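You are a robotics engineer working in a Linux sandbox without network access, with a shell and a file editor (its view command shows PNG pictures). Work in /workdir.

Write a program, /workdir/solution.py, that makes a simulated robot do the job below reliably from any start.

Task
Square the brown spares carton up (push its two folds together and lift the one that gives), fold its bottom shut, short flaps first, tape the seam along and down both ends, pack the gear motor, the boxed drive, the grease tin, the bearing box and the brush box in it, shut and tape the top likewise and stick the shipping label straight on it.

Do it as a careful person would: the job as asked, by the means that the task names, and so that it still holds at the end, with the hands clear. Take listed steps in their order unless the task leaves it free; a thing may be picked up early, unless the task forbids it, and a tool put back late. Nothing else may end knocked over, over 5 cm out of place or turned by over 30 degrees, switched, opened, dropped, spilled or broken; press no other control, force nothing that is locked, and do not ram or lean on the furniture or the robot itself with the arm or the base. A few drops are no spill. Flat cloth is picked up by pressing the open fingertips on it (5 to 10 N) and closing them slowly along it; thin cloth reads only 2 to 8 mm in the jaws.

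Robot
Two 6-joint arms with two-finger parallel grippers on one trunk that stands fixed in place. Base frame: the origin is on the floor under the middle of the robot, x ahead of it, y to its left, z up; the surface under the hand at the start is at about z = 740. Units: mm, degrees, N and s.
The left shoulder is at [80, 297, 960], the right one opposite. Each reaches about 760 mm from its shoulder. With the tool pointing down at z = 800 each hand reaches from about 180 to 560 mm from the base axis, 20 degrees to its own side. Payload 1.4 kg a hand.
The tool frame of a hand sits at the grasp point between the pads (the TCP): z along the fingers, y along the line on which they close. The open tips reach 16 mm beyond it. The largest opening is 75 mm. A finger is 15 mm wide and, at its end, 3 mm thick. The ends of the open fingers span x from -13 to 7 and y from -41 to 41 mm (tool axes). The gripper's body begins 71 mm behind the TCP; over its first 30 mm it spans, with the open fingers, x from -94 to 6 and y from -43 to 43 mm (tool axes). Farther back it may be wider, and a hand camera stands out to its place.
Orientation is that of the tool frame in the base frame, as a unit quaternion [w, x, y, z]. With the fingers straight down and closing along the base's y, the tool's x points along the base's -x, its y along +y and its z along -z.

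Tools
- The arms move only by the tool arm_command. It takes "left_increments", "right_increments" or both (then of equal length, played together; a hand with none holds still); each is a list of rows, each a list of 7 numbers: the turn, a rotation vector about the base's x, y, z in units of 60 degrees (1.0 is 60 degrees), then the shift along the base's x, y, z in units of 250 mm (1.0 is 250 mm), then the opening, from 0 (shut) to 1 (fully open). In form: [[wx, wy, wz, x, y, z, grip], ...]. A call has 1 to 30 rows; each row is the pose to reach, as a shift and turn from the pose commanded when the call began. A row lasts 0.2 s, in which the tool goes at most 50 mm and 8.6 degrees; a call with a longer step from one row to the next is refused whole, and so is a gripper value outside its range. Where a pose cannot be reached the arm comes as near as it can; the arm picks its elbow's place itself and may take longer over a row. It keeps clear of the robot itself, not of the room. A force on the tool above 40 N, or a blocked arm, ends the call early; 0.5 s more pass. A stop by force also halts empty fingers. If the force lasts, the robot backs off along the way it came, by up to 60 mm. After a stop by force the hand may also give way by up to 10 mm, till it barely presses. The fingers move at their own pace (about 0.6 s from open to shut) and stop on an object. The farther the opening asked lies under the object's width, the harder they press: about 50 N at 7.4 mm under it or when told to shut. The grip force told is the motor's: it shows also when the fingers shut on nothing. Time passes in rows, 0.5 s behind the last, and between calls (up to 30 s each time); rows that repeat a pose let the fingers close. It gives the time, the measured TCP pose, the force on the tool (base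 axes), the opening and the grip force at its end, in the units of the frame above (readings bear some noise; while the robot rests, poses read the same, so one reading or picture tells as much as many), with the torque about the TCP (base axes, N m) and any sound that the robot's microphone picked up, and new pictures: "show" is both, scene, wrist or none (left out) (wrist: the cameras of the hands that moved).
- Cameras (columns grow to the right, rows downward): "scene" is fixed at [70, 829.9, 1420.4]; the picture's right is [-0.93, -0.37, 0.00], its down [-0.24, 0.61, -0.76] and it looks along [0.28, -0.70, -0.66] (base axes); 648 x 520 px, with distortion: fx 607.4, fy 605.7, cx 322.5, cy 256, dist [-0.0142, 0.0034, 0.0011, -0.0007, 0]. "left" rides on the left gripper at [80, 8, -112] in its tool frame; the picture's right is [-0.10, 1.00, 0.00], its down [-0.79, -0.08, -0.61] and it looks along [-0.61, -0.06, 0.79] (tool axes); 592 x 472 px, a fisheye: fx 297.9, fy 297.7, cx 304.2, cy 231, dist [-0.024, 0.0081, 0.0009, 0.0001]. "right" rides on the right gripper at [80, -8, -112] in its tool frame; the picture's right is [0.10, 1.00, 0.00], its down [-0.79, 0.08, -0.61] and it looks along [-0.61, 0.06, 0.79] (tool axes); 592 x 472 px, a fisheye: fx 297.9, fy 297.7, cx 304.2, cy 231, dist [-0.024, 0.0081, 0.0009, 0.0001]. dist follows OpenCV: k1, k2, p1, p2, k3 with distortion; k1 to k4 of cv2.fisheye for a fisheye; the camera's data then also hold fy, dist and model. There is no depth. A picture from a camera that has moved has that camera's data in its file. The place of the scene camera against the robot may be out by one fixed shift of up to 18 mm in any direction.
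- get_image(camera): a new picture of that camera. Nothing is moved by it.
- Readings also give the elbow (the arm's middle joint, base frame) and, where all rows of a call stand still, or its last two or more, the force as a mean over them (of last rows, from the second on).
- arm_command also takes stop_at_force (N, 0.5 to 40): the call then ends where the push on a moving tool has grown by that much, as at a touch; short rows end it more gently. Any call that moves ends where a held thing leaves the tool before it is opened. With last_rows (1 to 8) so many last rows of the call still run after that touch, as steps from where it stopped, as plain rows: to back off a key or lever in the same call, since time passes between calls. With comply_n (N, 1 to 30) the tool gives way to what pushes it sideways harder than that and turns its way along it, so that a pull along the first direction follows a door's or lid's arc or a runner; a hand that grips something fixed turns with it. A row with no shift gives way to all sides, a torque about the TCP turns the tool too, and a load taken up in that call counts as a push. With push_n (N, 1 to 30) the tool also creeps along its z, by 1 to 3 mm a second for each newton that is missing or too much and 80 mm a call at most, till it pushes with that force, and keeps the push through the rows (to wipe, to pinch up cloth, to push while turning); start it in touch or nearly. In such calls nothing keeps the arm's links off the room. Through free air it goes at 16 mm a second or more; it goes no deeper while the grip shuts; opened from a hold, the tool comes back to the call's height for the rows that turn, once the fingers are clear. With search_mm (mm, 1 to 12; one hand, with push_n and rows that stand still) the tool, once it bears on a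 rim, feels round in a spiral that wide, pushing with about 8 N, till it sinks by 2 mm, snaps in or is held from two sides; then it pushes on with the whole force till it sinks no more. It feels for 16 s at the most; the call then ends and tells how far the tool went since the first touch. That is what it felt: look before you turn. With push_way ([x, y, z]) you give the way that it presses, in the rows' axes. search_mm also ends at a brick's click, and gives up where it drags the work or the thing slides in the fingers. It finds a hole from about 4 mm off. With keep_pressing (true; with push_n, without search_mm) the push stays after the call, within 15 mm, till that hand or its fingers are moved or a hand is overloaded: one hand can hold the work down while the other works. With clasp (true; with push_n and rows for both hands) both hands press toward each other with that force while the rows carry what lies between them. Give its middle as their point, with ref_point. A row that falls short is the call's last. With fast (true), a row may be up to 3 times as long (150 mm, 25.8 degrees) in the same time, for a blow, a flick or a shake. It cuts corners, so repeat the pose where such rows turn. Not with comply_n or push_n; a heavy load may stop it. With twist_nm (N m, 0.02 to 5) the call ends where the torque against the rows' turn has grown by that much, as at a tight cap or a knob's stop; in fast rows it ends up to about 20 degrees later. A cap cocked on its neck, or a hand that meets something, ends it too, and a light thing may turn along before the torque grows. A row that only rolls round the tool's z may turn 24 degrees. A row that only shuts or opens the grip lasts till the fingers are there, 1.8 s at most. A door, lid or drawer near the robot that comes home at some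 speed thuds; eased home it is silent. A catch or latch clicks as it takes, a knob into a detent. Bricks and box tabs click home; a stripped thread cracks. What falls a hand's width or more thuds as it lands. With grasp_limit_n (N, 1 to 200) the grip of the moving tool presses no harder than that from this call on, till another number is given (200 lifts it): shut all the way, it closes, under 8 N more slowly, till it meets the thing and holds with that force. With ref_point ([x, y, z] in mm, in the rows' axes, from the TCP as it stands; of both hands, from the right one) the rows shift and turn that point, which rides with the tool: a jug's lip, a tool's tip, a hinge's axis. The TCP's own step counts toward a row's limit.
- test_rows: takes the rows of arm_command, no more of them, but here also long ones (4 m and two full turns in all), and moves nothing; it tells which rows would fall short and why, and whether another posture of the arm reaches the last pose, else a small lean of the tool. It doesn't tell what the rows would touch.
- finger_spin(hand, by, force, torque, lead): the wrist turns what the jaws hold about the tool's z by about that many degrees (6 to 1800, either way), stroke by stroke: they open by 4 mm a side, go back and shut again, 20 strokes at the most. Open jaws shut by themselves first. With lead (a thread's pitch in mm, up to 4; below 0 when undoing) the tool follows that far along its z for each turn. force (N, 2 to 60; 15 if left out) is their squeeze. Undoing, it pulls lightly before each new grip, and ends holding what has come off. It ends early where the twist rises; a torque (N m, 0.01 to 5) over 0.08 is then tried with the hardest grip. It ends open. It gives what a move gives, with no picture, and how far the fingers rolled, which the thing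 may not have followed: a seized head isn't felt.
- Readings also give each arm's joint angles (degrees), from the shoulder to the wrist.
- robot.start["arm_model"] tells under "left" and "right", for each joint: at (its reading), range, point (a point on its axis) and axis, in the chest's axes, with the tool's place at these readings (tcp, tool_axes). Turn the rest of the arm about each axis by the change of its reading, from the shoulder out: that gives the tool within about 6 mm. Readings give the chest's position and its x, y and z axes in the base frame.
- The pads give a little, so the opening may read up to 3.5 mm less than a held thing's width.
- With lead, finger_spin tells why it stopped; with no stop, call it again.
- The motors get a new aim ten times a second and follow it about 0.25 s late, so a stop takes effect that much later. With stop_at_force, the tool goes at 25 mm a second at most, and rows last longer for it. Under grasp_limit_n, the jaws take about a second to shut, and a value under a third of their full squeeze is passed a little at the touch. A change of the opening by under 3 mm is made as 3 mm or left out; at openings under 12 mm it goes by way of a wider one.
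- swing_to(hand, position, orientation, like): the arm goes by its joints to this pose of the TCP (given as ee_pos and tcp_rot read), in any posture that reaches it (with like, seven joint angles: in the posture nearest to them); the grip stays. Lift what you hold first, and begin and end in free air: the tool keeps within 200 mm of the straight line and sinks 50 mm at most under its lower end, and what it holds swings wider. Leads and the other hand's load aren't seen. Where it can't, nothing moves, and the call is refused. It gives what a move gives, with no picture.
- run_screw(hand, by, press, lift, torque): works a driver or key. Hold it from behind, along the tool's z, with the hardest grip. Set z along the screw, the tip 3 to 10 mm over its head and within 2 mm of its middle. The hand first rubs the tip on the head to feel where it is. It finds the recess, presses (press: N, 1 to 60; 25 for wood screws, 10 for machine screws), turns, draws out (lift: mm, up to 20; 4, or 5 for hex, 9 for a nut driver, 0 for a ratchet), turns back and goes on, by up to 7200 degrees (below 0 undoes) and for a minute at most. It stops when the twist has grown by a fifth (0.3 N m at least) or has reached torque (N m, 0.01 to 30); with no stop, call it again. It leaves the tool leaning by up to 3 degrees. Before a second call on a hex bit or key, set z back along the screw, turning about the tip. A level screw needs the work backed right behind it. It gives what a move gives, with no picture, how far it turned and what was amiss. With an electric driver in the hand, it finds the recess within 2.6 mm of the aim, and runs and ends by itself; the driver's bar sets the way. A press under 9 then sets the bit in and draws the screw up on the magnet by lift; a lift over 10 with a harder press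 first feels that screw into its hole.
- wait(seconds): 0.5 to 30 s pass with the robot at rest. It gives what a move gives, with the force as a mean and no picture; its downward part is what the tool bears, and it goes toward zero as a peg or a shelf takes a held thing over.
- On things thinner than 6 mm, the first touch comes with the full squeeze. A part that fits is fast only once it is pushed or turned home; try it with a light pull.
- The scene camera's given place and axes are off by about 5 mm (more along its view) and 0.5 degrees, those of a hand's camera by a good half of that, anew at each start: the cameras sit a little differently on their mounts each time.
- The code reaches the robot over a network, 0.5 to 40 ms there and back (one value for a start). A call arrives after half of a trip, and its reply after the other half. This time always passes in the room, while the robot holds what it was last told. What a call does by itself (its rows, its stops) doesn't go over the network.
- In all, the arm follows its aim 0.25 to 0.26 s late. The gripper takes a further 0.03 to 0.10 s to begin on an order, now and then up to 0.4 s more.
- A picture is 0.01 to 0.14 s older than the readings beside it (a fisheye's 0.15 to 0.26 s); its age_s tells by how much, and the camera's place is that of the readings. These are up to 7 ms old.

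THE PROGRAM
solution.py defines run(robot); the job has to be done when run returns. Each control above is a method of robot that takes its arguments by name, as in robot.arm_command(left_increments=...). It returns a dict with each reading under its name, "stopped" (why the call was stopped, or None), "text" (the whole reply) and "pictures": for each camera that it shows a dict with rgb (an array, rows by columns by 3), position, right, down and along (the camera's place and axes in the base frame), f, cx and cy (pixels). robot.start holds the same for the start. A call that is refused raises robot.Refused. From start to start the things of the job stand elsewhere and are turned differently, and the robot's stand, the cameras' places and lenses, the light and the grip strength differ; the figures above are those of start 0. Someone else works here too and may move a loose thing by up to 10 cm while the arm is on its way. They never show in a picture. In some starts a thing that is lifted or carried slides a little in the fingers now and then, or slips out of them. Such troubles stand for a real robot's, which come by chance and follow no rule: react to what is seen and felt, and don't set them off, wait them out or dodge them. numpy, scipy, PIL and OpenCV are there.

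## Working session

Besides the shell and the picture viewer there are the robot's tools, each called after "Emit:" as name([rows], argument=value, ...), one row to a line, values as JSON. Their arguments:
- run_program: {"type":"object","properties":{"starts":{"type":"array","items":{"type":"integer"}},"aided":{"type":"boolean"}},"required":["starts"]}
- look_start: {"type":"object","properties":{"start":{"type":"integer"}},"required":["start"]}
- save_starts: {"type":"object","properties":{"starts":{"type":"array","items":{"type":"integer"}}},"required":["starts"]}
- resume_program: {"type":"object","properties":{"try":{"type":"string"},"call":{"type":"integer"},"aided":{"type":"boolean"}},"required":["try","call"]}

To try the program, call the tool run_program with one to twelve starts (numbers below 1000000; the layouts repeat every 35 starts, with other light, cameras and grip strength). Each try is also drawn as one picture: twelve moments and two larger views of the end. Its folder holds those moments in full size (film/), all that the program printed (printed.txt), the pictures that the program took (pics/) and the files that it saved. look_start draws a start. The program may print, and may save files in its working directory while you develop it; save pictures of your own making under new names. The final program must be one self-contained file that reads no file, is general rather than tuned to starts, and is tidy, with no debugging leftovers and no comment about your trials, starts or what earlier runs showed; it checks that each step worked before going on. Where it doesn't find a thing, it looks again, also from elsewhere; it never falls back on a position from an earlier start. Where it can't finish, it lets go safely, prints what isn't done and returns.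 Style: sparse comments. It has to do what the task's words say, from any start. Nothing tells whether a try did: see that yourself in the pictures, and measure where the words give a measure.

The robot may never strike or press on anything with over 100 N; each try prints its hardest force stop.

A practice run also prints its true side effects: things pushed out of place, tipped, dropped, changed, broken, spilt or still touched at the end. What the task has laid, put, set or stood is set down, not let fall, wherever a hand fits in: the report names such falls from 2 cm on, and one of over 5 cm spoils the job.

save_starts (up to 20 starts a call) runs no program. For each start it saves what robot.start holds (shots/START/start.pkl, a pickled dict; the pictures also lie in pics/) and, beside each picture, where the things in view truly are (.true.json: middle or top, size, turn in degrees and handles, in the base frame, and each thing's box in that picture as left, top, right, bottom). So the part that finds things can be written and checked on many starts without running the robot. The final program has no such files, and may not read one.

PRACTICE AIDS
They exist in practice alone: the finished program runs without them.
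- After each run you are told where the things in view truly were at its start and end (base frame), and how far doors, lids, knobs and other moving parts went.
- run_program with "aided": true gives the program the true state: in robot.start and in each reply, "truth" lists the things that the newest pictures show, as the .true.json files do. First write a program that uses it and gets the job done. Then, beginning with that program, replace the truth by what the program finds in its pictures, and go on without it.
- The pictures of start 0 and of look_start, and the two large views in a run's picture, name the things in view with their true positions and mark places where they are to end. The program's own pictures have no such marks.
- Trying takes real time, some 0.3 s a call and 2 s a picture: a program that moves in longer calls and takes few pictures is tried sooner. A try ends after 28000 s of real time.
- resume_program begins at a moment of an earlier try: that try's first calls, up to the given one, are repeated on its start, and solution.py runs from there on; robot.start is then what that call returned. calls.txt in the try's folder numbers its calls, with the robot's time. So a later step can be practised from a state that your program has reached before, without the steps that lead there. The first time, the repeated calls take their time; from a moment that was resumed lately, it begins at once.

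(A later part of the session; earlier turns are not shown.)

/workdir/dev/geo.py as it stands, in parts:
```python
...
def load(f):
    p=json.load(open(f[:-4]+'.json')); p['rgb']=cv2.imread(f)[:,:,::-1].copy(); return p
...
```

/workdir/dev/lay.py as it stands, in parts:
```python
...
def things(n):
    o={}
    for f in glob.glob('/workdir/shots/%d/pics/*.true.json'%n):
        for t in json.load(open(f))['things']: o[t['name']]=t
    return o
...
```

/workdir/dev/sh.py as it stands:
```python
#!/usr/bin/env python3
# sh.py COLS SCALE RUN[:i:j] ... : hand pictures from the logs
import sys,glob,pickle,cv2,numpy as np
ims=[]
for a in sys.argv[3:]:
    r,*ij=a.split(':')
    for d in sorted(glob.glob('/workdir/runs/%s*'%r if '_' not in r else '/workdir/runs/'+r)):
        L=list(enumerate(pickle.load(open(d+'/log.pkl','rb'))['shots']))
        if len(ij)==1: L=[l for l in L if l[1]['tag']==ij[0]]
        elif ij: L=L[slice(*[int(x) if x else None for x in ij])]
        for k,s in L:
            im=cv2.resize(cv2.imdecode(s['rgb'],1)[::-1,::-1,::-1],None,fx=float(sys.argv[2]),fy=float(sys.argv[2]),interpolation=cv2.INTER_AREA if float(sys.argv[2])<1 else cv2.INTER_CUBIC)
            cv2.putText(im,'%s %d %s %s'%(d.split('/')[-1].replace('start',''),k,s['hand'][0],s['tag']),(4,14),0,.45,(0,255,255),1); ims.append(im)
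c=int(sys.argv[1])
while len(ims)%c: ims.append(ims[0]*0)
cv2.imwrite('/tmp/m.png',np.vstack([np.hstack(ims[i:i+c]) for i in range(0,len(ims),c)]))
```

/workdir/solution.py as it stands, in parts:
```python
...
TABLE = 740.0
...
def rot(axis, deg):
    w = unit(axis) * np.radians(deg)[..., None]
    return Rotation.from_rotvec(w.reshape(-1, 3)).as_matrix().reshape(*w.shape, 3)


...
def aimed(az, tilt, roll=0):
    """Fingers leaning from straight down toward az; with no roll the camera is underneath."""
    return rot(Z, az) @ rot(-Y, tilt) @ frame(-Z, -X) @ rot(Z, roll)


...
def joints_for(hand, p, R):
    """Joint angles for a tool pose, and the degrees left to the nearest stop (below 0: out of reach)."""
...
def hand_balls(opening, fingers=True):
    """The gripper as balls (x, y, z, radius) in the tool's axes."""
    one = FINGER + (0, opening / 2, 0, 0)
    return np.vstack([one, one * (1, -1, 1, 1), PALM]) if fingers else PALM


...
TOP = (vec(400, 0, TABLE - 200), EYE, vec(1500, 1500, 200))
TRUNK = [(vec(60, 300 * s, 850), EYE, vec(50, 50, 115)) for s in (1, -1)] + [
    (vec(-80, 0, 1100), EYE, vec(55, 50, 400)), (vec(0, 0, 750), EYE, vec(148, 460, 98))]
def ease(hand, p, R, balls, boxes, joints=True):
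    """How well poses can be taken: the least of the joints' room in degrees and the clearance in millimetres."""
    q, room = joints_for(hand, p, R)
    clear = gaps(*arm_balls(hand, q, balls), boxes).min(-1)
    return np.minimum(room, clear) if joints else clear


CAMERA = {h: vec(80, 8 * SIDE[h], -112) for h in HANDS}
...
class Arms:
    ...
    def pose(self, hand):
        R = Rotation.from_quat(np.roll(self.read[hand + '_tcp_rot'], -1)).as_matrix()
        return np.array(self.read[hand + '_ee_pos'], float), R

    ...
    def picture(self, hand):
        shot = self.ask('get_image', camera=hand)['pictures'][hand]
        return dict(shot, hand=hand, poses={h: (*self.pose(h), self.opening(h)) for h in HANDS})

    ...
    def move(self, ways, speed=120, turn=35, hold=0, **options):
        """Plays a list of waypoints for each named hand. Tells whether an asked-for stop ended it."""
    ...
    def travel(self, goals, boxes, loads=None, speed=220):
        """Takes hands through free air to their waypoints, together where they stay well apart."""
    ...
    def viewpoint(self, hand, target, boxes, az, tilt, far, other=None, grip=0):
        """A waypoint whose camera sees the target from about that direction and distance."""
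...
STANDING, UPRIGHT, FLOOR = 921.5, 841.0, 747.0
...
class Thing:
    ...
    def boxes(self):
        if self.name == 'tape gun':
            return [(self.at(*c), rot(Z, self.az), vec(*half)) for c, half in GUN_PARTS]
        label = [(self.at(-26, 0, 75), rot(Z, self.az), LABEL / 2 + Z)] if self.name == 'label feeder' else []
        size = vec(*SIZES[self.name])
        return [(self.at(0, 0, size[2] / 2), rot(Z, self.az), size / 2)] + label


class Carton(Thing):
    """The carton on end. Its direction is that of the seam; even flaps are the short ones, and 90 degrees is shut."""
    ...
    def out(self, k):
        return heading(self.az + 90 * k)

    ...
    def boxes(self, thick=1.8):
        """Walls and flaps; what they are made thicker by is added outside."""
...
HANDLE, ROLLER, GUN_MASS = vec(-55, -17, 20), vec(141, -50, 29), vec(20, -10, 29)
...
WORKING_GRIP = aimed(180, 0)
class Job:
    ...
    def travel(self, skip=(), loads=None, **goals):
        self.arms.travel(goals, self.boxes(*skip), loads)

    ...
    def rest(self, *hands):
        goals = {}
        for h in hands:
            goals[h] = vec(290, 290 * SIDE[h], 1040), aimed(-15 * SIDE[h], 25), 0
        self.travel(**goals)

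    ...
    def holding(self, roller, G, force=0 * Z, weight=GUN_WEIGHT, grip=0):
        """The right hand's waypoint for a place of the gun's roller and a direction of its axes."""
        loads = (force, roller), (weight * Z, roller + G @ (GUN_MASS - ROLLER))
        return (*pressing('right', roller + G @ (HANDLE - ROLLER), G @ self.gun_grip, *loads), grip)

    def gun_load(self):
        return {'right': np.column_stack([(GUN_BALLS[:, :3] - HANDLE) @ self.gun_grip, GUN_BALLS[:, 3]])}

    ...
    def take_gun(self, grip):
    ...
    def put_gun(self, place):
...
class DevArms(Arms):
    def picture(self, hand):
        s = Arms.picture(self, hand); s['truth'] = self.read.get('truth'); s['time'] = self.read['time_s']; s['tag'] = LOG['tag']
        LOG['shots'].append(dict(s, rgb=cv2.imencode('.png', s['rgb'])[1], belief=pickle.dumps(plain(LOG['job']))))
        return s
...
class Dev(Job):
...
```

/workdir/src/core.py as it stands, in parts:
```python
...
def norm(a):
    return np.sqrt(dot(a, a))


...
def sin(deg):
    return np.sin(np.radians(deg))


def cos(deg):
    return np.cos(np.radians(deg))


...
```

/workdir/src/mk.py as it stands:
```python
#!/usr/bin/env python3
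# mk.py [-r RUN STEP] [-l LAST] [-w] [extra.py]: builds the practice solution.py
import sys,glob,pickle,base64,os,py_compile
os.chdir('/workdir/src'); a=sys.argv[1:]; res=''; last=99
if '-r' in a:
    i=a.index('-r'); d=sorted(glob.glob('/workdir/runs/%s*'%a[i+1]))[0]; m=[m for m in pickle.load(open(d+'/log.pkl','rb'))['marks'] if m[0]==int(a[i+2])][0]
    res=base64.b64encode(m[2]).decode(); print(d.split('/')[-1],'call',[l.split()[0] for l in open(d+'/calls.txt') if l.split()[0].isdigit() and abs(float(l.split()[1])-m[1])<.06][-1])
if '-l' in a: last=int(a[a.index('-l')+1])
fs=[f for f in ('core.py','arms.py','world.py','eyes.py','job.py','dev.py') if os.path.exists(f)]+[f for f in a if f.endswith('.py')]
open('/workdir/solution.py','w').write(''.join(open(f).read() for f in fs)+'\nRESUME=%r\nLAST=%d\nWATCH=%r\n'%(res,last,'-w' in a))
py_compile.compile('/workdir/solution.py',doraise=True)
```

Emit:
resume_program(try="080_start5", call=370, aided=true)

```text
start 5: the program ran to its end; ended at 734 s after 7 calls; force stops 0; side effects: none; picture: runs/081_start5/film.png
truly, at the start (base frame, mm): brown spares carton middle [385.0, 80.0, 742.0], turned -90.0 degrees; gear motor middle [311.0, -405.0, 760.0], turned -94.0 degrees; brown spares carton inside top [340.0, 80.0, 823.0], turned -90.0 degrees; boxed drive middle [587.0, 87.0, 756.0], turned -173.0 degrees; grease tin middle [374.0, -472.0, 760.0], turned 178.0 degrees; bearing box middle [252.0, 440.0, 754.0], turned -60.0 degrees; brush box middle [502.0, 400.0, 751.0], turned -91.0 degrees; shipping label middle [505.0, 295.0, 815.0], turned -90.0 degrees; label feeder middle [531.0, 295.0, 777.0], turned -90.0 degrees; brown spares carton left wall middle [385.0, 115.0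, 748.0], turned to 2.0 degrees (shut 90.0, open 0.0); red tape gun middle [409.0, -296.0, 769.0], turned 10.0 degrees; brown spares carton left bottom flap middle [298.0, 115.0, 748.0], turned to 0.0 degrees (shut 90.0, open 0.0); brown spares carton left top flap middle [472.0, 115.0, 748.0], turned to 0.0 degrees (shut 90.0, open 0.0); brown spares carton front bottom flap middle [294.0, 80.0, 742.0], turned to 0.0 degrees (shut 90.0, open 0.0); brown spares carton front top flap middle [476.0, 80.0, 742.0], turned to 0.0 degrees (shut 90.0, open 0.0); brown spares carton right bottom flap middle [298.0, -115.0, 745.0], turned to -0.0 degrees (shut 90.0, open 0.0)
truly, at the end (base frame, mm): brown spares carton middle [426.0, 52.0, 792.0], turned -29.0 degrees; shipping label middle [505.0, 295.0, 815.0], turned -90.0 degrees; brown spares carton left wall middle [283.0, 38.0, 792.0], turned to 90.6 degrees (shut 90.0, open 0.0); brown spares carton left top flap middle [319.0, 18.0, 839.0], turned to 90.0 degrees (shut 90.0, open 0.0); brown spares carton left bottom flap middle [319.0, 18.0, 745.0], turned to 89.7 degrees (shut 90.0, open 0.0); brown spares carton back top flap middle [364.0, -54.0, 843.0], turned to 90.3 degrees (shut 90.0, open 0.0); brown spares carton front top flap middle [406.0, 17.0, 843.0], turned to 90.3 degrees (shut 90.0, open 0.0); brown spares carton back wall middle [344.0, -90.0, 792.0], turned to 89.4 degrees (shut 90.0, open 0.0); brown spares carton right top flap middle [452.0, -56.0, 839.0], turned to 90.0 degrees (shut 90.0, open 0.0); brown spares carton right wall middle [487.0, -76.0, 792.0], turned to 90.6 degrees (shut 90.0, open 0.0); red tape gun middle [515.0, -376.0, 769.0], turned -89.0 degrees; label feeder middle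 [531.0, 295.0, 777.0], turned -90.0 degrees
truly, parts that move: brown spares carton left wall turns from 90 (shut) to 0 (open) degrees: 2 at the start, 2 to 90.7 on the way, 90.6 at the end; brown spares carton left bottom flap turns from 90 (shut) to 0 (open) degrees: 0 at the start, 0 to 89.7 on the way, 89.7 at the end; brown spares carton left top flap turns from 90 (shut) to 0 (open) degrees: 0 at the start, 0 to 100.6 on the way, 90 at the end; brown spares carton front bottom flap turns from 90 (shut) to 0 (open) degrees: 0 at the start, 0 to 90 on the way, 90 at the end; brown spares carton front top flap turns from 90 (shut) to 0 (open) degrees: 0 at the start, -0.3 to 90.3 on the way, 90.3 at the end; brown spares carton right bottom flap turns from 90 (shut) to 0 (open) degrees: -0 at the start, -0 to 89.7 on the way, 89.7 at the end; brown spares carton back top flap turns from 90 (shut) to 0 (open) degrees: 0.8 at the start, -14 to 90.3 on the way, 90.3 at the end; brown spares carton right top flap turns from 90 (shut) to 0 (open) degrees: 77.9 at the start, 77.9 to 103 on the way, 90 at the end
[24] exp t=720
{'name': 'shipping label', 'centre': [505.0, 295.0, 815.0], 'size': [76.0, 114.0, 0.0], 'yaw': -90.0, 'tilt': 0, 'foot_top_z': [814.0, 816.0]}
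{'name': 'label feeder', 'centre': [531.0, 295.0, 777.0], 'size': [120.0, 118.0, 75.0], 'yaw': -90.0, 'tilt': 0, 'foot_top_z': [740.0, 815.0]}
{'name': 'shipping label', 'centre': [505.0, 295.0, 815.0], 'size': [76.0, 114.0, 0.0], 'yaw': -90.0, 'tilt': 0, 'foot_top_z': [814.0, 816.0]}
{'name': 'label feeder', 'centre': [531.0, 295.0, 777.0], 'size': [120.0, 118.0, 75.0], 'yaw': -90.0, 'tilt': 0, 'foot_top_z': [740.0, 815.0]}
{'name': 'shipping label', 'centre': [505.0, 295.0, 815.0], 'size': [76.0, 114.0, 0.0], 'yaw': -90.0, 'tilt': 0, 'foot_top_z': [814.0, 816.0]}
```

```bash
cd /workdir; python dev/sh.py 2 1.5 081; cp /tmp/m.png /tmp/a.png
```

```text
(no output)
```

View /tmp/a.png

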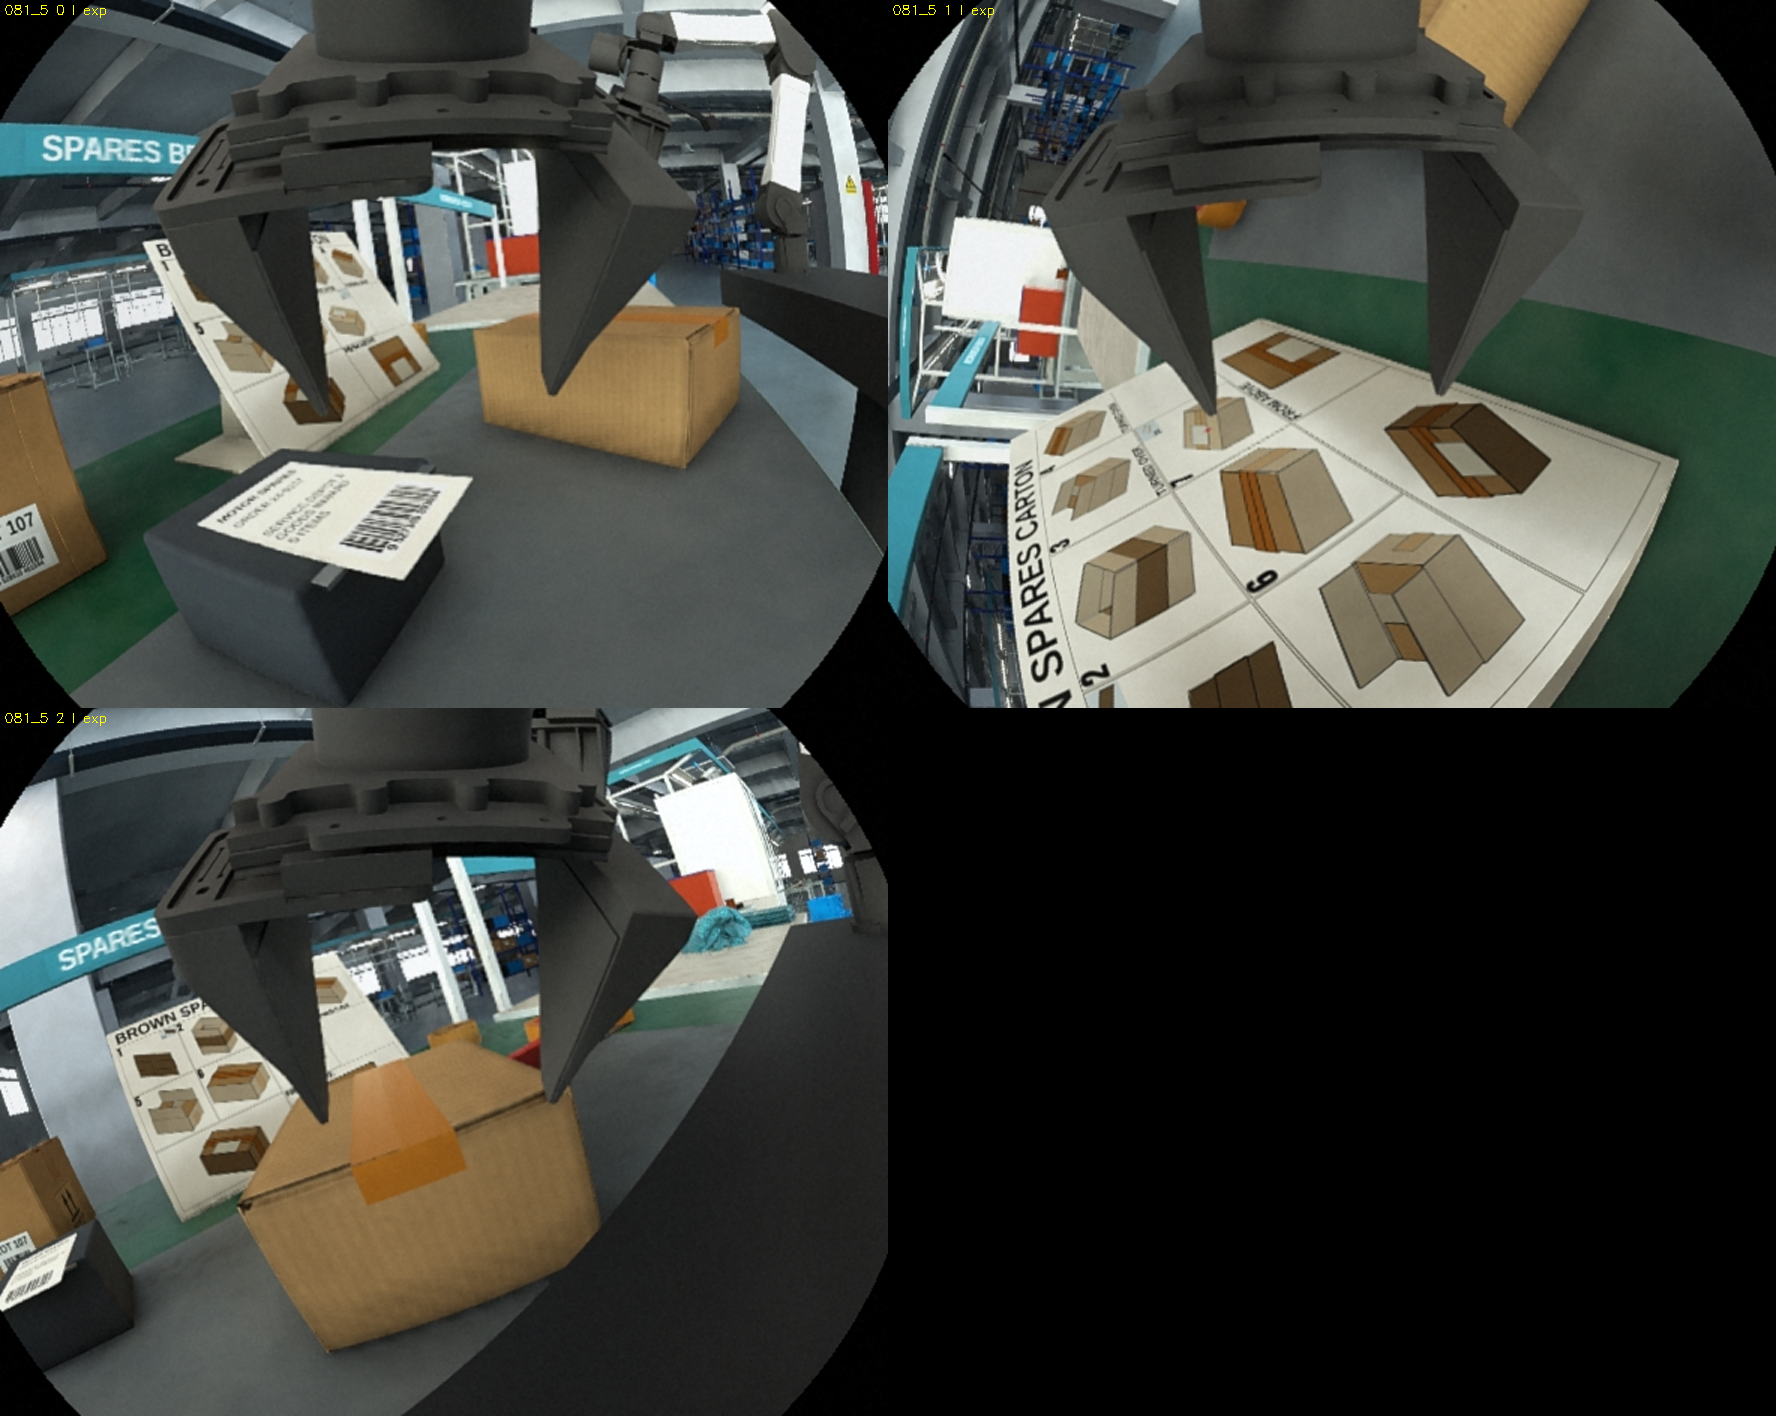

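```bash
cd /workdir; cat > dev/rect.py <<'E'
import sys,glob,pickle,cv2,numpy as np
def pinhole(s,px,py,f=900,n=500):
    im=cv2.imdecode(s['rgb'],1)[...,::-1]
    x,y=(px-s['cx'])/s['f'],(py-s['cy'])/s['f']; t=np.hypot(x,y); z=np.array([np.sin(t)*x/t,np.sin(t)*y/t,np.cos(t)])
    up=np.array([s['right'][2],s['down'][2],s['along'][2]]); r=np.cross(z,up); r/=np.linalg.norm(r); d=np.cross(z,r)
    u,v=np.meshgrid(np.arange(n)-n/2,np.arange(n)-n/2); D=z+u[...,None]/f*r+v[...,None]/f*d
    rr=np.hypot(D[...,0],D[...,1]); th=np.arctan2(rr,D[...,2]); th=th*(1-.024*th**2+.0081*th**4)
    return cv2.remap(np.ascontiguousarray(im),np.float32(s['cx']+s['f']*th*D[...,0]/rr),np.float32(s['cy']+s['f']*th*D[...,1]/rr),cv2.INTER_CUBIC)
if __name__=='__main__':
    L=pickle.load(open('/workdir/runs/081_start5/log.pkl','rb'))['shots']
    P=lambda x,y:(592-(x-888)/1.5,472-y/1.5)
    cv2.imwrite('/tmp/a.png',np.hstack([pinhole(L[1],*P(1290,500),1100),pinhole(L[1],*P(1460,450),1000),pinhole(L[1],*P(1270,380),1100)]))
E
python dev/rect.py; python dev/sh.py 3 1 061:-6:; ls runs | tail -22 | tr '\n' ' '
```

```text
060_start5 061_start5 062_start5 063_start5 064_start5 065_start5 066_start5 067_start5 068_start5 069_start5 070_start5 071_start5 072_start5 073_start5 074_start5 075_start5 076_start5 077_start5 078_start5 079_start5 080_start5 081_start5 
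```

View /tmp/a.png

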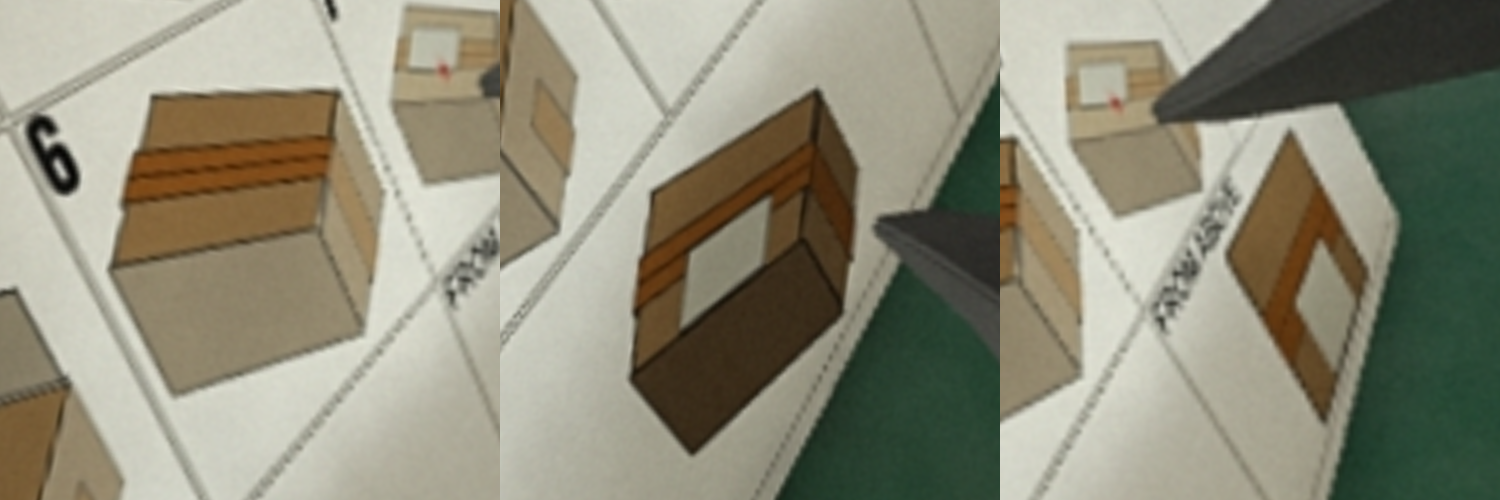

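View /tmp/m.png

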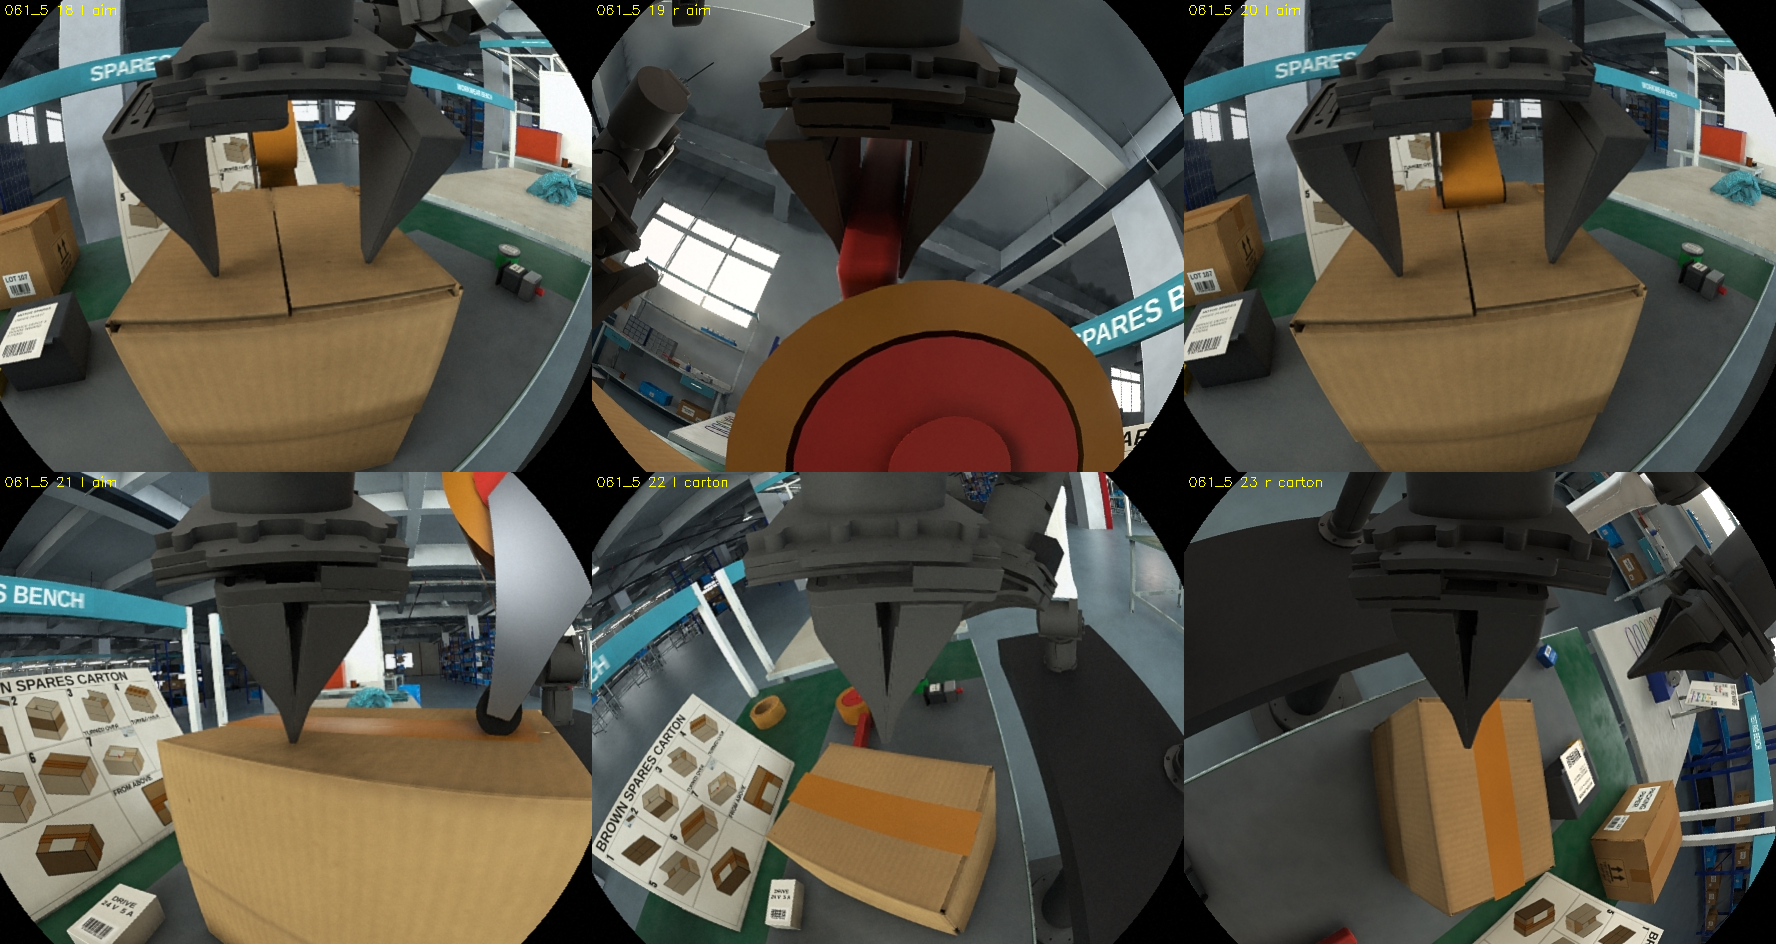

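```bash
cd /workdir; cat > dev/ortho.py <<'E'
import sys,glob,pickle,cv2,numpy as np
def project(s,P):
    D=(P-np.array(s['position']))@np.array([s['right'],s['down'],s['along']]).T
    rr=np.hypot(D[...,0],D[...,1]); th=np.arctan2(rr,D[...,2]); th=th*(1-.024*th**2+.0081*th**4+.0009*th**6)
    return np.float32(s['cx']+s['f']*th*D[...,0]/rr),np.float32(s['cy']+s['f']*th*D[...,1]/rr)
def ortho(s,o,a,b,na,nb,k=3):
    im=np.ascontiguousarray(cv2.imdecode(s['rgb'],1)[...,::-1])
    u,v=np.meshgrid(np.arange(na*k)/k,np.arange(nb*k)/k)
    return cv2.remap(im,*project(s,np.array(o)+u[...,None]*a+v[...,None]*b),cv2.INTER_CUBIC)
E
python - <<'E'
import pickle,sys,glob,cv2,numpy as np
sys.path.insert(0,'/workdir/dev'); from ortho import *
ims=[]
for r in ('061','080'):
  for s in pickle.load(open(glob.glob('/workdir/runs/%s*/log.pkl'%r)[0],'rb'))['shots']:
    if s['tag']=='gun':
        t=[t for t in s['truth'] if 'gun' in t['name']][0]; y=np.radians(t['yaw']); a=np.array([np.cos(y),np.sin(y),0]); b=np.array([np.sin(y),-np.cos(y),0])
        c=np.array(t['centre']); c[2]=794
        ims.append(ortho(s,c-40*a-80*b,a,b,220,170))
cv2.imwrite('/tmp/a.png',np.hstack(ims[:3]))
E
```

```text
(no output)
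```

View /tmp/a.png

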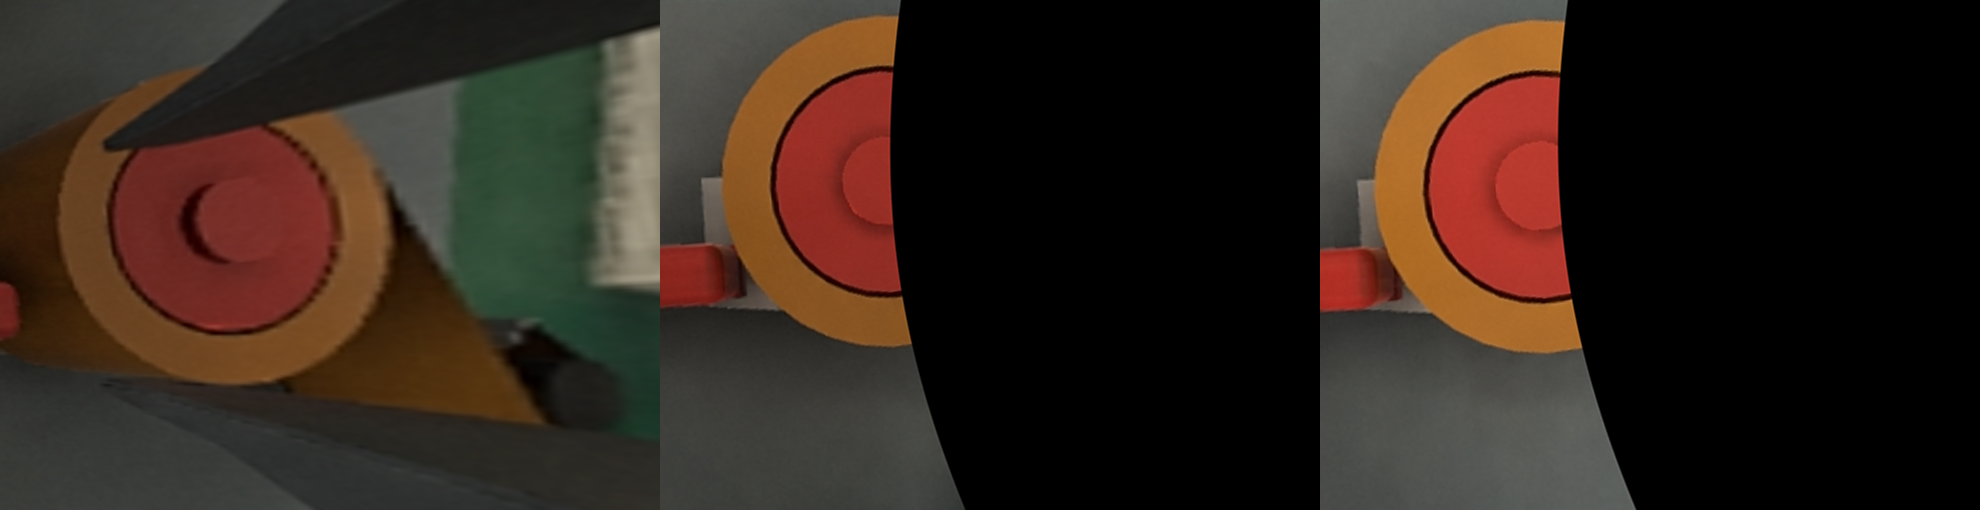

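```bash
cd /workdir/src; cat > /tmp/x.py <<'E'

def exp(self):
    arms = self.arms; c = self.carton; g = self.things['tape gun']
    self.rest('left')
    for hand, target, az, tilt, far in (('right', g.at(120, -25, 30), 0, 5, 200), ('right', c.at(118, 0, 60), 130, 35, 250)):
        self.travel(**{hand: arms.viewpoint(hand, target, self.boxes(), az, tilt, far, grip=1)})
        s = arms.picture(hand)
    u, top = c.out(0), c.hinge + 3.5 - TABLE
    def at(along, up, tilt, push=0, press=0):
        G = rot(Z, c.az) @ rot(-Y, np.float64(tilt)) @ np.column_stack([-Z, X, -Y])
        return self.holding(c.at(along, 0, top + up), G, push * u - press * Z)
    def go(*stages, speed=45, **how):
        arms.move({'right': [at(*stage) for stage in stages]}, speed=speed, **how)
    def snap():
        arms.picture('left'); p, R = arms.pose('right'); G = R @ self.gun_grip.T
        print('  roller', (p + G @ (ROLLER - HANDLE) - c.at(0, 0, top)) @ rot(Z, c.az), 'tilt %.0f' % np.degrees(np.arctan2(G[:, 0] @ u, -G[2, 0])))
    place = self.take_gun(WORKING_GRIP)
    self.travel(right=at(0, 45, 22), loads=self.gun_load())
    R = aimed(c.az - 90, 42); self.travel(left=(c.at(-125, 150, 100) - R @ CAMERA['left'], R, 1))
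    go((0, 12.5, 18, 0, 6), hold=3)
    go((-40, 12.5, 35, 0, 6), (-90, 12.5, 50, 0, 6))
    go((-112, 15, 52, 0, 4), (-130, 10, 52, 0, 2), (-130, -5, 52, 2), (-126, -20, 52, 4), speed=30); snap()
    go((-126, -48, 52, 4), speed=30); snap()
    go((-126, -72, 52, 4), speed=30); snap()
    for t in (42, 34, 26, 18):
        go((-126, -72, t, 4), turn=12, hold=2); snap()
    go((-165, -68, 30), speed=60); snap()
    go((-175, 0, 40), (-160, 40, 40), speed=60); snap()
    self.put_gun(place)
    self.travel(left=arms.viewpoint('left', c.at(-118, 0, 60), self.boxes(), -25, 60, 220, grip=1)); arms.picture('left')
Dev.steps = lambda self, s=Dev.steps: s(self) + [('exp', lambda: exp(self))]
E
./mk.py -w -r 080 24 /tmp/x.py; python - <<'E'
import importlib.util,numpy as np
sp=importlib.util.spec_from_file_location('sol','/workdir/solution.py'); m=importlib.util.module_from_spec(sp); sp.loader.exec_module(m)
globals().update(vars(m))
c=Carton((385,-19),-29,UPRIGHT,(90,)*4)
for v,z,t,a,ro in ((150,100,42,0,0),(200,100,42,0,0),(200,110,30,0,0),(200,100,40,20,0),(230,100,40,30,0),(200,90,20,30,0),(230,100,45,45,0)):
    R=aimed(c.az-90+a,t,ro); p=c.at(-125,v,z)-R@CAMERA['left']; print(p,joints_for('left',p,R),ease('left',p,R,hand_balls(75),c.boxes()+[TOP]+TRUNK,False))
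E
```

```text
080_start5 call 369
[276.2  59.1 810.3] (array([ 34.1,  20.9, 125. ,  29.5,  48.2, -83.2]), np.float64(34.83702408616301)) -7.048413038253784
[300.5 102.9 810.3] (array([ 24.7,  22.7, 122.3,  38.8,  48.1, -95.7]), np.float64(22.2868985665055)) -7.901715040206909
[304.9 110.8 793. ] (array([ 29.3,  22.3, 124.1,  33.3,  60. , -89.6]), np.float64(28.362840346880105)) -8.746166944503784
[343.9  86.1 805.6] (array([ 25.6,  23.1, 122.9,  20.5,  52. , -68.7]), np.float64(49.27751310150779)) -5.426129102706909
[381.5 109.4 805.6] (array([ 20.1,  24.9, 120.5,  17.8,  53.2, -63.2]), np.float64(48.36312866810094)) -3.416577100753784
[366.6 102.9 752.1] (array([ 30.7,  34.1, 116. ,  19.1,  73.1, -56.7]), np.float64(46.111242779943)) -11.71531367301941
[416.9 110.1 817.4] (array([ 17.8,  24.1, 122.1,   4.7,  54. , -46.6]), np.float64(49.188246975559096)) 1.6616740226745605
```

```bash
cd /workdir/src; python - <<'E'
s=open('/tmp/x.py').read()
s=s.replace("R = aimed(c.az - 90, 42); self.travel(left=(c.at(-125, 150, 100) - R @ CAMERA['left'], R, 1))","R = aimed(c.az - 72, 40); self.travel(left=(c.at(-190, 250, 130) - R @ CAMERA['left'], R, 1))")
open('/tmp/x.py','w').write(s)
E
./mk.py -w -r 080 24 /tmp/x.py; python - <<'E'
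import importlib.util,numpy as np
sp=importlib.util.spec_from_file_location('sol','/workdir/solution.py'); m=importlib.util.module_from_spec(sp); sp.loader.exec_module(m)
globals().update(vars(m))
c=Carton((385,-19),-29,UPRIGHT,(90,)*4)
R=aimed(c.az-72,40); p=c.at(-190,250,130)-R@CAMERA['left']; print(p,joints_for('left',p,R),ease('left',p,R,hand_balls(75),c.boxes()+[TOP]+TRUNK+Thing('label feeder',(531,295),0).boxes(),False))
for up,t in ((-72,52),(-72,18)):
    G=rot(Z,c.az)@rot(-Y,np.float64(t))@np.column_stack([-Z,X,-Y]); p=c.at(-126,0,104.5+up)+G@(HANDLE-ROLLER); R=G@WORKING_GRIP; print(p,joints_for('right',p,R),ease('right',p,R,hand_balls(22),c.boxes()+[TOP]+TRUNK,False))
E
```

```text
080_start5 call 369
[306.7 162.5 835.6] (array([ 14.1,  10.1, 131.5,  35.8,  50.1, -85.9]), np.float64(32.09837027203996)) 33.058570861816406
[161.8 115.  919.2] (array([ 91.8,  29.2, 149.9, -89.2, 120.8, -52. ]), np.float64(-1.1659917070927008)) -6.980103492736816
[253.6  64.1 969.1] (array([ 65.8,   3.7, 157.5, -71.2,  94.8, -18. ]), np.float64(16.842947329072445)) 30.73969268798828
```

```bash
cd /workdir/src; sed -i 's/go((-126, -48, 52, 4)/go((-126, -48, 48, 4)/; s/go((-126, -72, 52, 4)/go((-126, -72, 44, 4)/; s/for t in (42, 34, 26, 18)/for t in (37, 30, 24, 18)/' /tmp/x.py; ./mk.py -w -r 080 24 /tmp/x.py
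```

```text
080_start5 call 369
```

Emit:
resume_program(try="080_start5", call=370, aided=true)

```text
start 5: the program ran to its end; ended at 784 s after 40 calls; force stops 0; side effects: none; picture: runs/082_start5/film.png
truly, at the start (base frame, mm): brown spares carton middle [385.0, 80.0, 742.0], turned -90.0 degrees; gear motor middle [311.0, -405.0, 760.0], turned -94.0 degrees; brown spares carton inside top [340.0, 80.0, 823.0], turned -90.0 degrees; boxed drive middle [587.0, 87.0, 756.0], turned -173.0 degrees; grease tin middle [374.0, -472.0, 760.0], turned 178.0 degrees; bearing box middle [252.0, 440.0, 754.0], turned -60.0 degrees; brush box middle [502.0, 400.0, 751.0], turned -91.0 degrees; shipping label middle [505.0, 295.0, 815.0], turned -90.0 degrees; label feeder middle [531.0, 295.0, 777.0], turned -90.0 degrees; brown spares carton left wall middle [385.0, 115.0, 748.0], turned to 2.0 degrees (shut 90.0, open 0.0); red tape gun middle [409.0, -296.0, 769.0], turned 10.0 degrees; brown spares carton left bottom flap middle [298.0, 115.0, 748.0], turned to 0.0 degrees (shut 90.0, open 0.0); brown spares carton left top flap middle [472.0, 115.0, 748.0], turned to 0.0 degrees (shut 90.0, open 0.0); brown spares carton front bottom flap middle [294.0, 80.0, 742.0], turned to 0.0 degrees (shut 90.0, open 0.0); brown spares carton front top flap middle [476.0, 80.0, 742.0], turned to 0.0 degrees (shut 90.0, open 0.0); brown spares carton right bottom flap middle [298.0, -115.0, 745.0], turned to -0.0 degrees (shut 90.0, open 0.0)
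truly, at the end (base frame, mm): brown spares carton middle [442.0, 42.0, 792.0], turned -29.0 degrees; shipping label middle [505.0, 295.0, 815.0], turned -90.0 degrees; red tape gun middle [504.0, -371.0, 769.0], turned -92.0 degrees; brown spares carton left wall middle [299.0, 29.0, 792.0], turned to 90.6 degrees (shut 90.0, open 0.0); brown spares carton left top flap middle [335.0, 8.0, 839.0], turned to 90.0 degrees (shut 90.0, open 0.0); brown spares carton left bottom flap middle [335.0, 8.0, 745.0], turned to 89.7 degrees (shut 90.0, open 0.0); brown spares carton back top flap middle [380.0, -64.0, 843.0], turned to 90.3 degrees (shut 90.0, open 0.0); brown spares carton front top flap middle [422.0, 7.0, 843.0], turned to 90.3 degrees (shut 90.0, open 0.0); brown spares carton back wall middle [360.0, -99.0, 792.0], turned to 89.4 degrees (shut 90.0, open 0.0); brown spares carton right wall middle [503.0, -86.0, 792.0], turned to 90.6 degrees (shut 90.0, open 0.0); brown spares carton right top flap middle [468.0, -65.0, 839.0], turned to 90.0 degrees (shut 90.0, open 0.0); leaflet middle [779.0, -50.0, 873.0], turned -90.0 degrees; label feeder middle [531.0, 295.0, 777.0], turned -90.0 degrees; parcel tape roll middle [860.0, -480.0, 764.0], turned -70.0 degrees
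truly, parts that move: brown spares carton left wall turns from 90 (shut) to 0 (open) degrees: 2 at the start, 2 to 90.6 on the way, 90.6 at the end; brown spares carton left bottom flap turns from 90 (shut) to 0 (open) degrees: 0 at the start, 0 to 89.7 on the way, 89.7 at the end; brown spares carton left top flap turns from 90 (shut) to 0 (open) degrees: 0 at the start, 0 to 90 on the way, 90 at the end; brown spares carton front bottom flap turns from 90 (shut) to 0 (open) degrees: 0 at the start, 0 to 0 on the way, 0 at the end; brown spares carton front top flap turns from 90 (shut) to 0 (open) degrees: 0 at the start, 0 to 90.3 on the way, 90.3 at the end; brown spares carton right bottom flap turns from 90 (shut) to 0 (open) degrees: -0 at the start, -0 to -0 on the way, -0 at the end; brown spares carton back top flap turns from 90 (shut) to 0 (open) degrees: 90.3 at the start, 90.3 to 90.3 on the way, 90.3 at the end; brown spares carton back wall turns from 90 (shut) to 0 (open) degrees: 89.4 at the start, 89.4 to 89.4 on the way, 89.4 at the end
[24] exp t=720
  gun [ 515. -376.] -89.0 guess [ 517. -379.] -89
  roller [-113.6    5.     1.3] tilt 55
  roller [-113.7   18.6   -0.6] tilt 53
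  roller [-114.4   33.7   -1.7] tilt 50
  roller [-113.2   43.2    2.2] tilt 43
  roller [-110.6   49.7    6.2] tilt 34
  roller [-108.4   53.9    8.9] tilt 28
  roller [-106.3   57.8   11.3] tilt 22
  roller [-164.9    3.2  -65. ] tilt 30
  roller [-161.7    0.5   35.9] tilt 40
```

```bash
cd /workdir; python dev/sh.py 4 .83 082:0:2 082:3:13; cp /tmp/m.png /tmp/a.png
```

```text
(no output)
```

View /tmp/a.png

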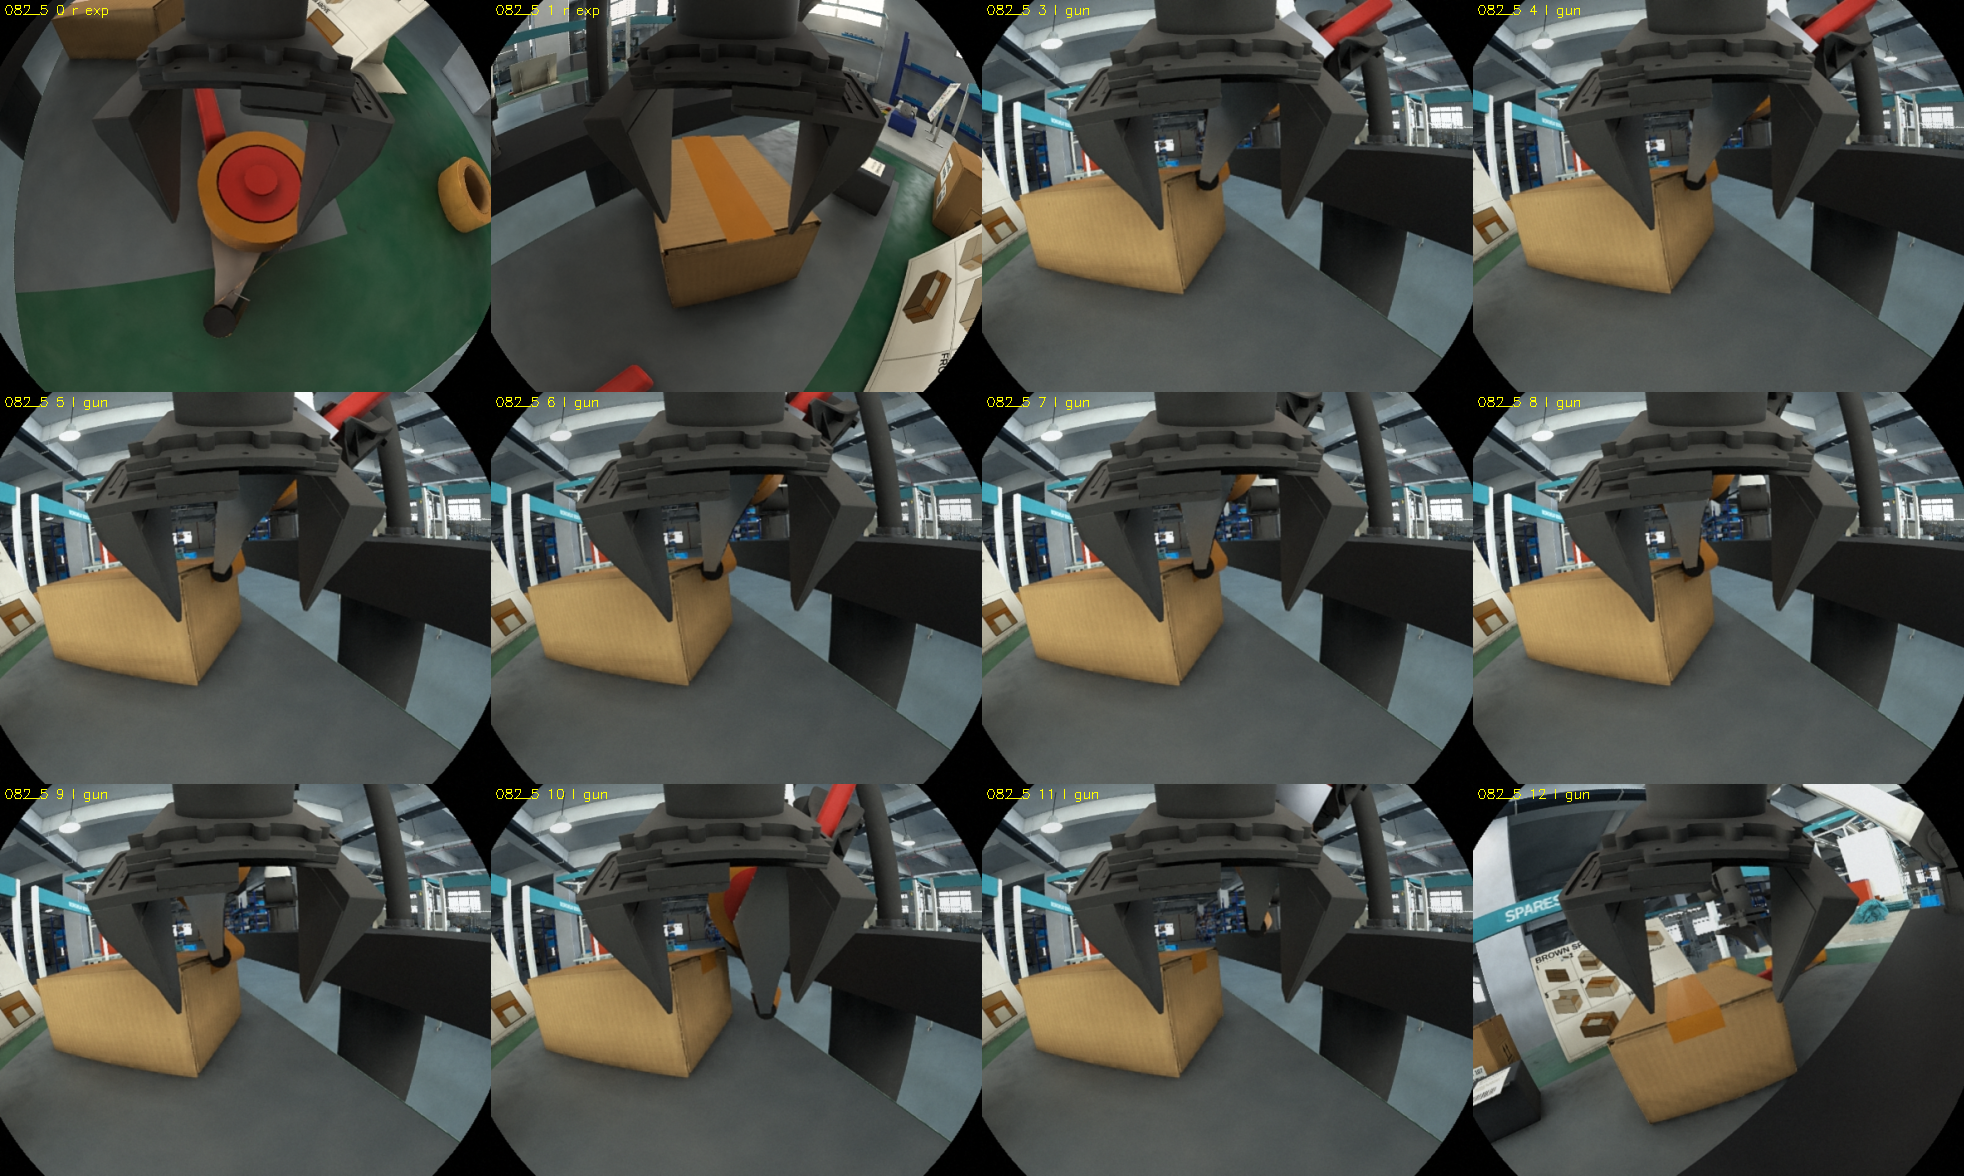

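```bash
cd /workdir; python - <<'E'
import pickle,sys,glob,cv2,numpy as np
sys.path.insert(0,'/workdir/dev'); from ortho import *; from rect import pinhole
ims=[]
L=pickle.load(open(glob.glob('/workdir/runs/082*/log.pkl')[0],'rb'))['shots']
s=L[0]
t=[t for t in s['truth'] if 'gun' in t['name']][0]; y=np.radians(t['yaw']); a=np.array([np.cos(y),np.sin(y),0]); b=np.array([np.sin(y),-np.cos(y),0]); print(t, s['position'])
c=np.array(t['centre']); c[2]=794
im=ortho(s,c-40*a-80*b,a,b,220,170,4); im=np.uint8(255*(im/255.)**.6)
for k in range(0,220,20): cv2.line(im,(k*4,0),(k*4,12),(0,255,255)); cv2.putText(im,str(k-40),(k*4,25),0,.4,(0,255,255))
for k in range(0,170,20): cv2.line(im,(0,k*4),(12,k*4),(0,255,255)); cv2.putText(im,str(80-k),(14,k*4),0,.4,(0,255,255))
P=lambda x,y:(592-x/.83,472-y/.83)
z=[pinhole(L[k],*P(225,185),1300,340) for k in (3,5,9)]+[pinhole(L[10],*P(262,200),1000,340)]
z=np.uint8(255*(np.vstack([np.hstack(z[:2]),np.hstack(z[2:])])/255.)**.7)
cv2.imwrite('/tmp/a.png',np.hstack([im,z]))
E
```

```text
{'name': 'red tape gun', 'centre': [515.0, -376.0, 769.0], 'size': [307.0, 125.0, 58.0], 'yaw': -89.0, 'tilt': 0, 'foot_top_z': [740.0, 798.0], 'handles': [[496.0, -283.0, 769.0]]} [ 473.6 -498.9  985.2]
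```

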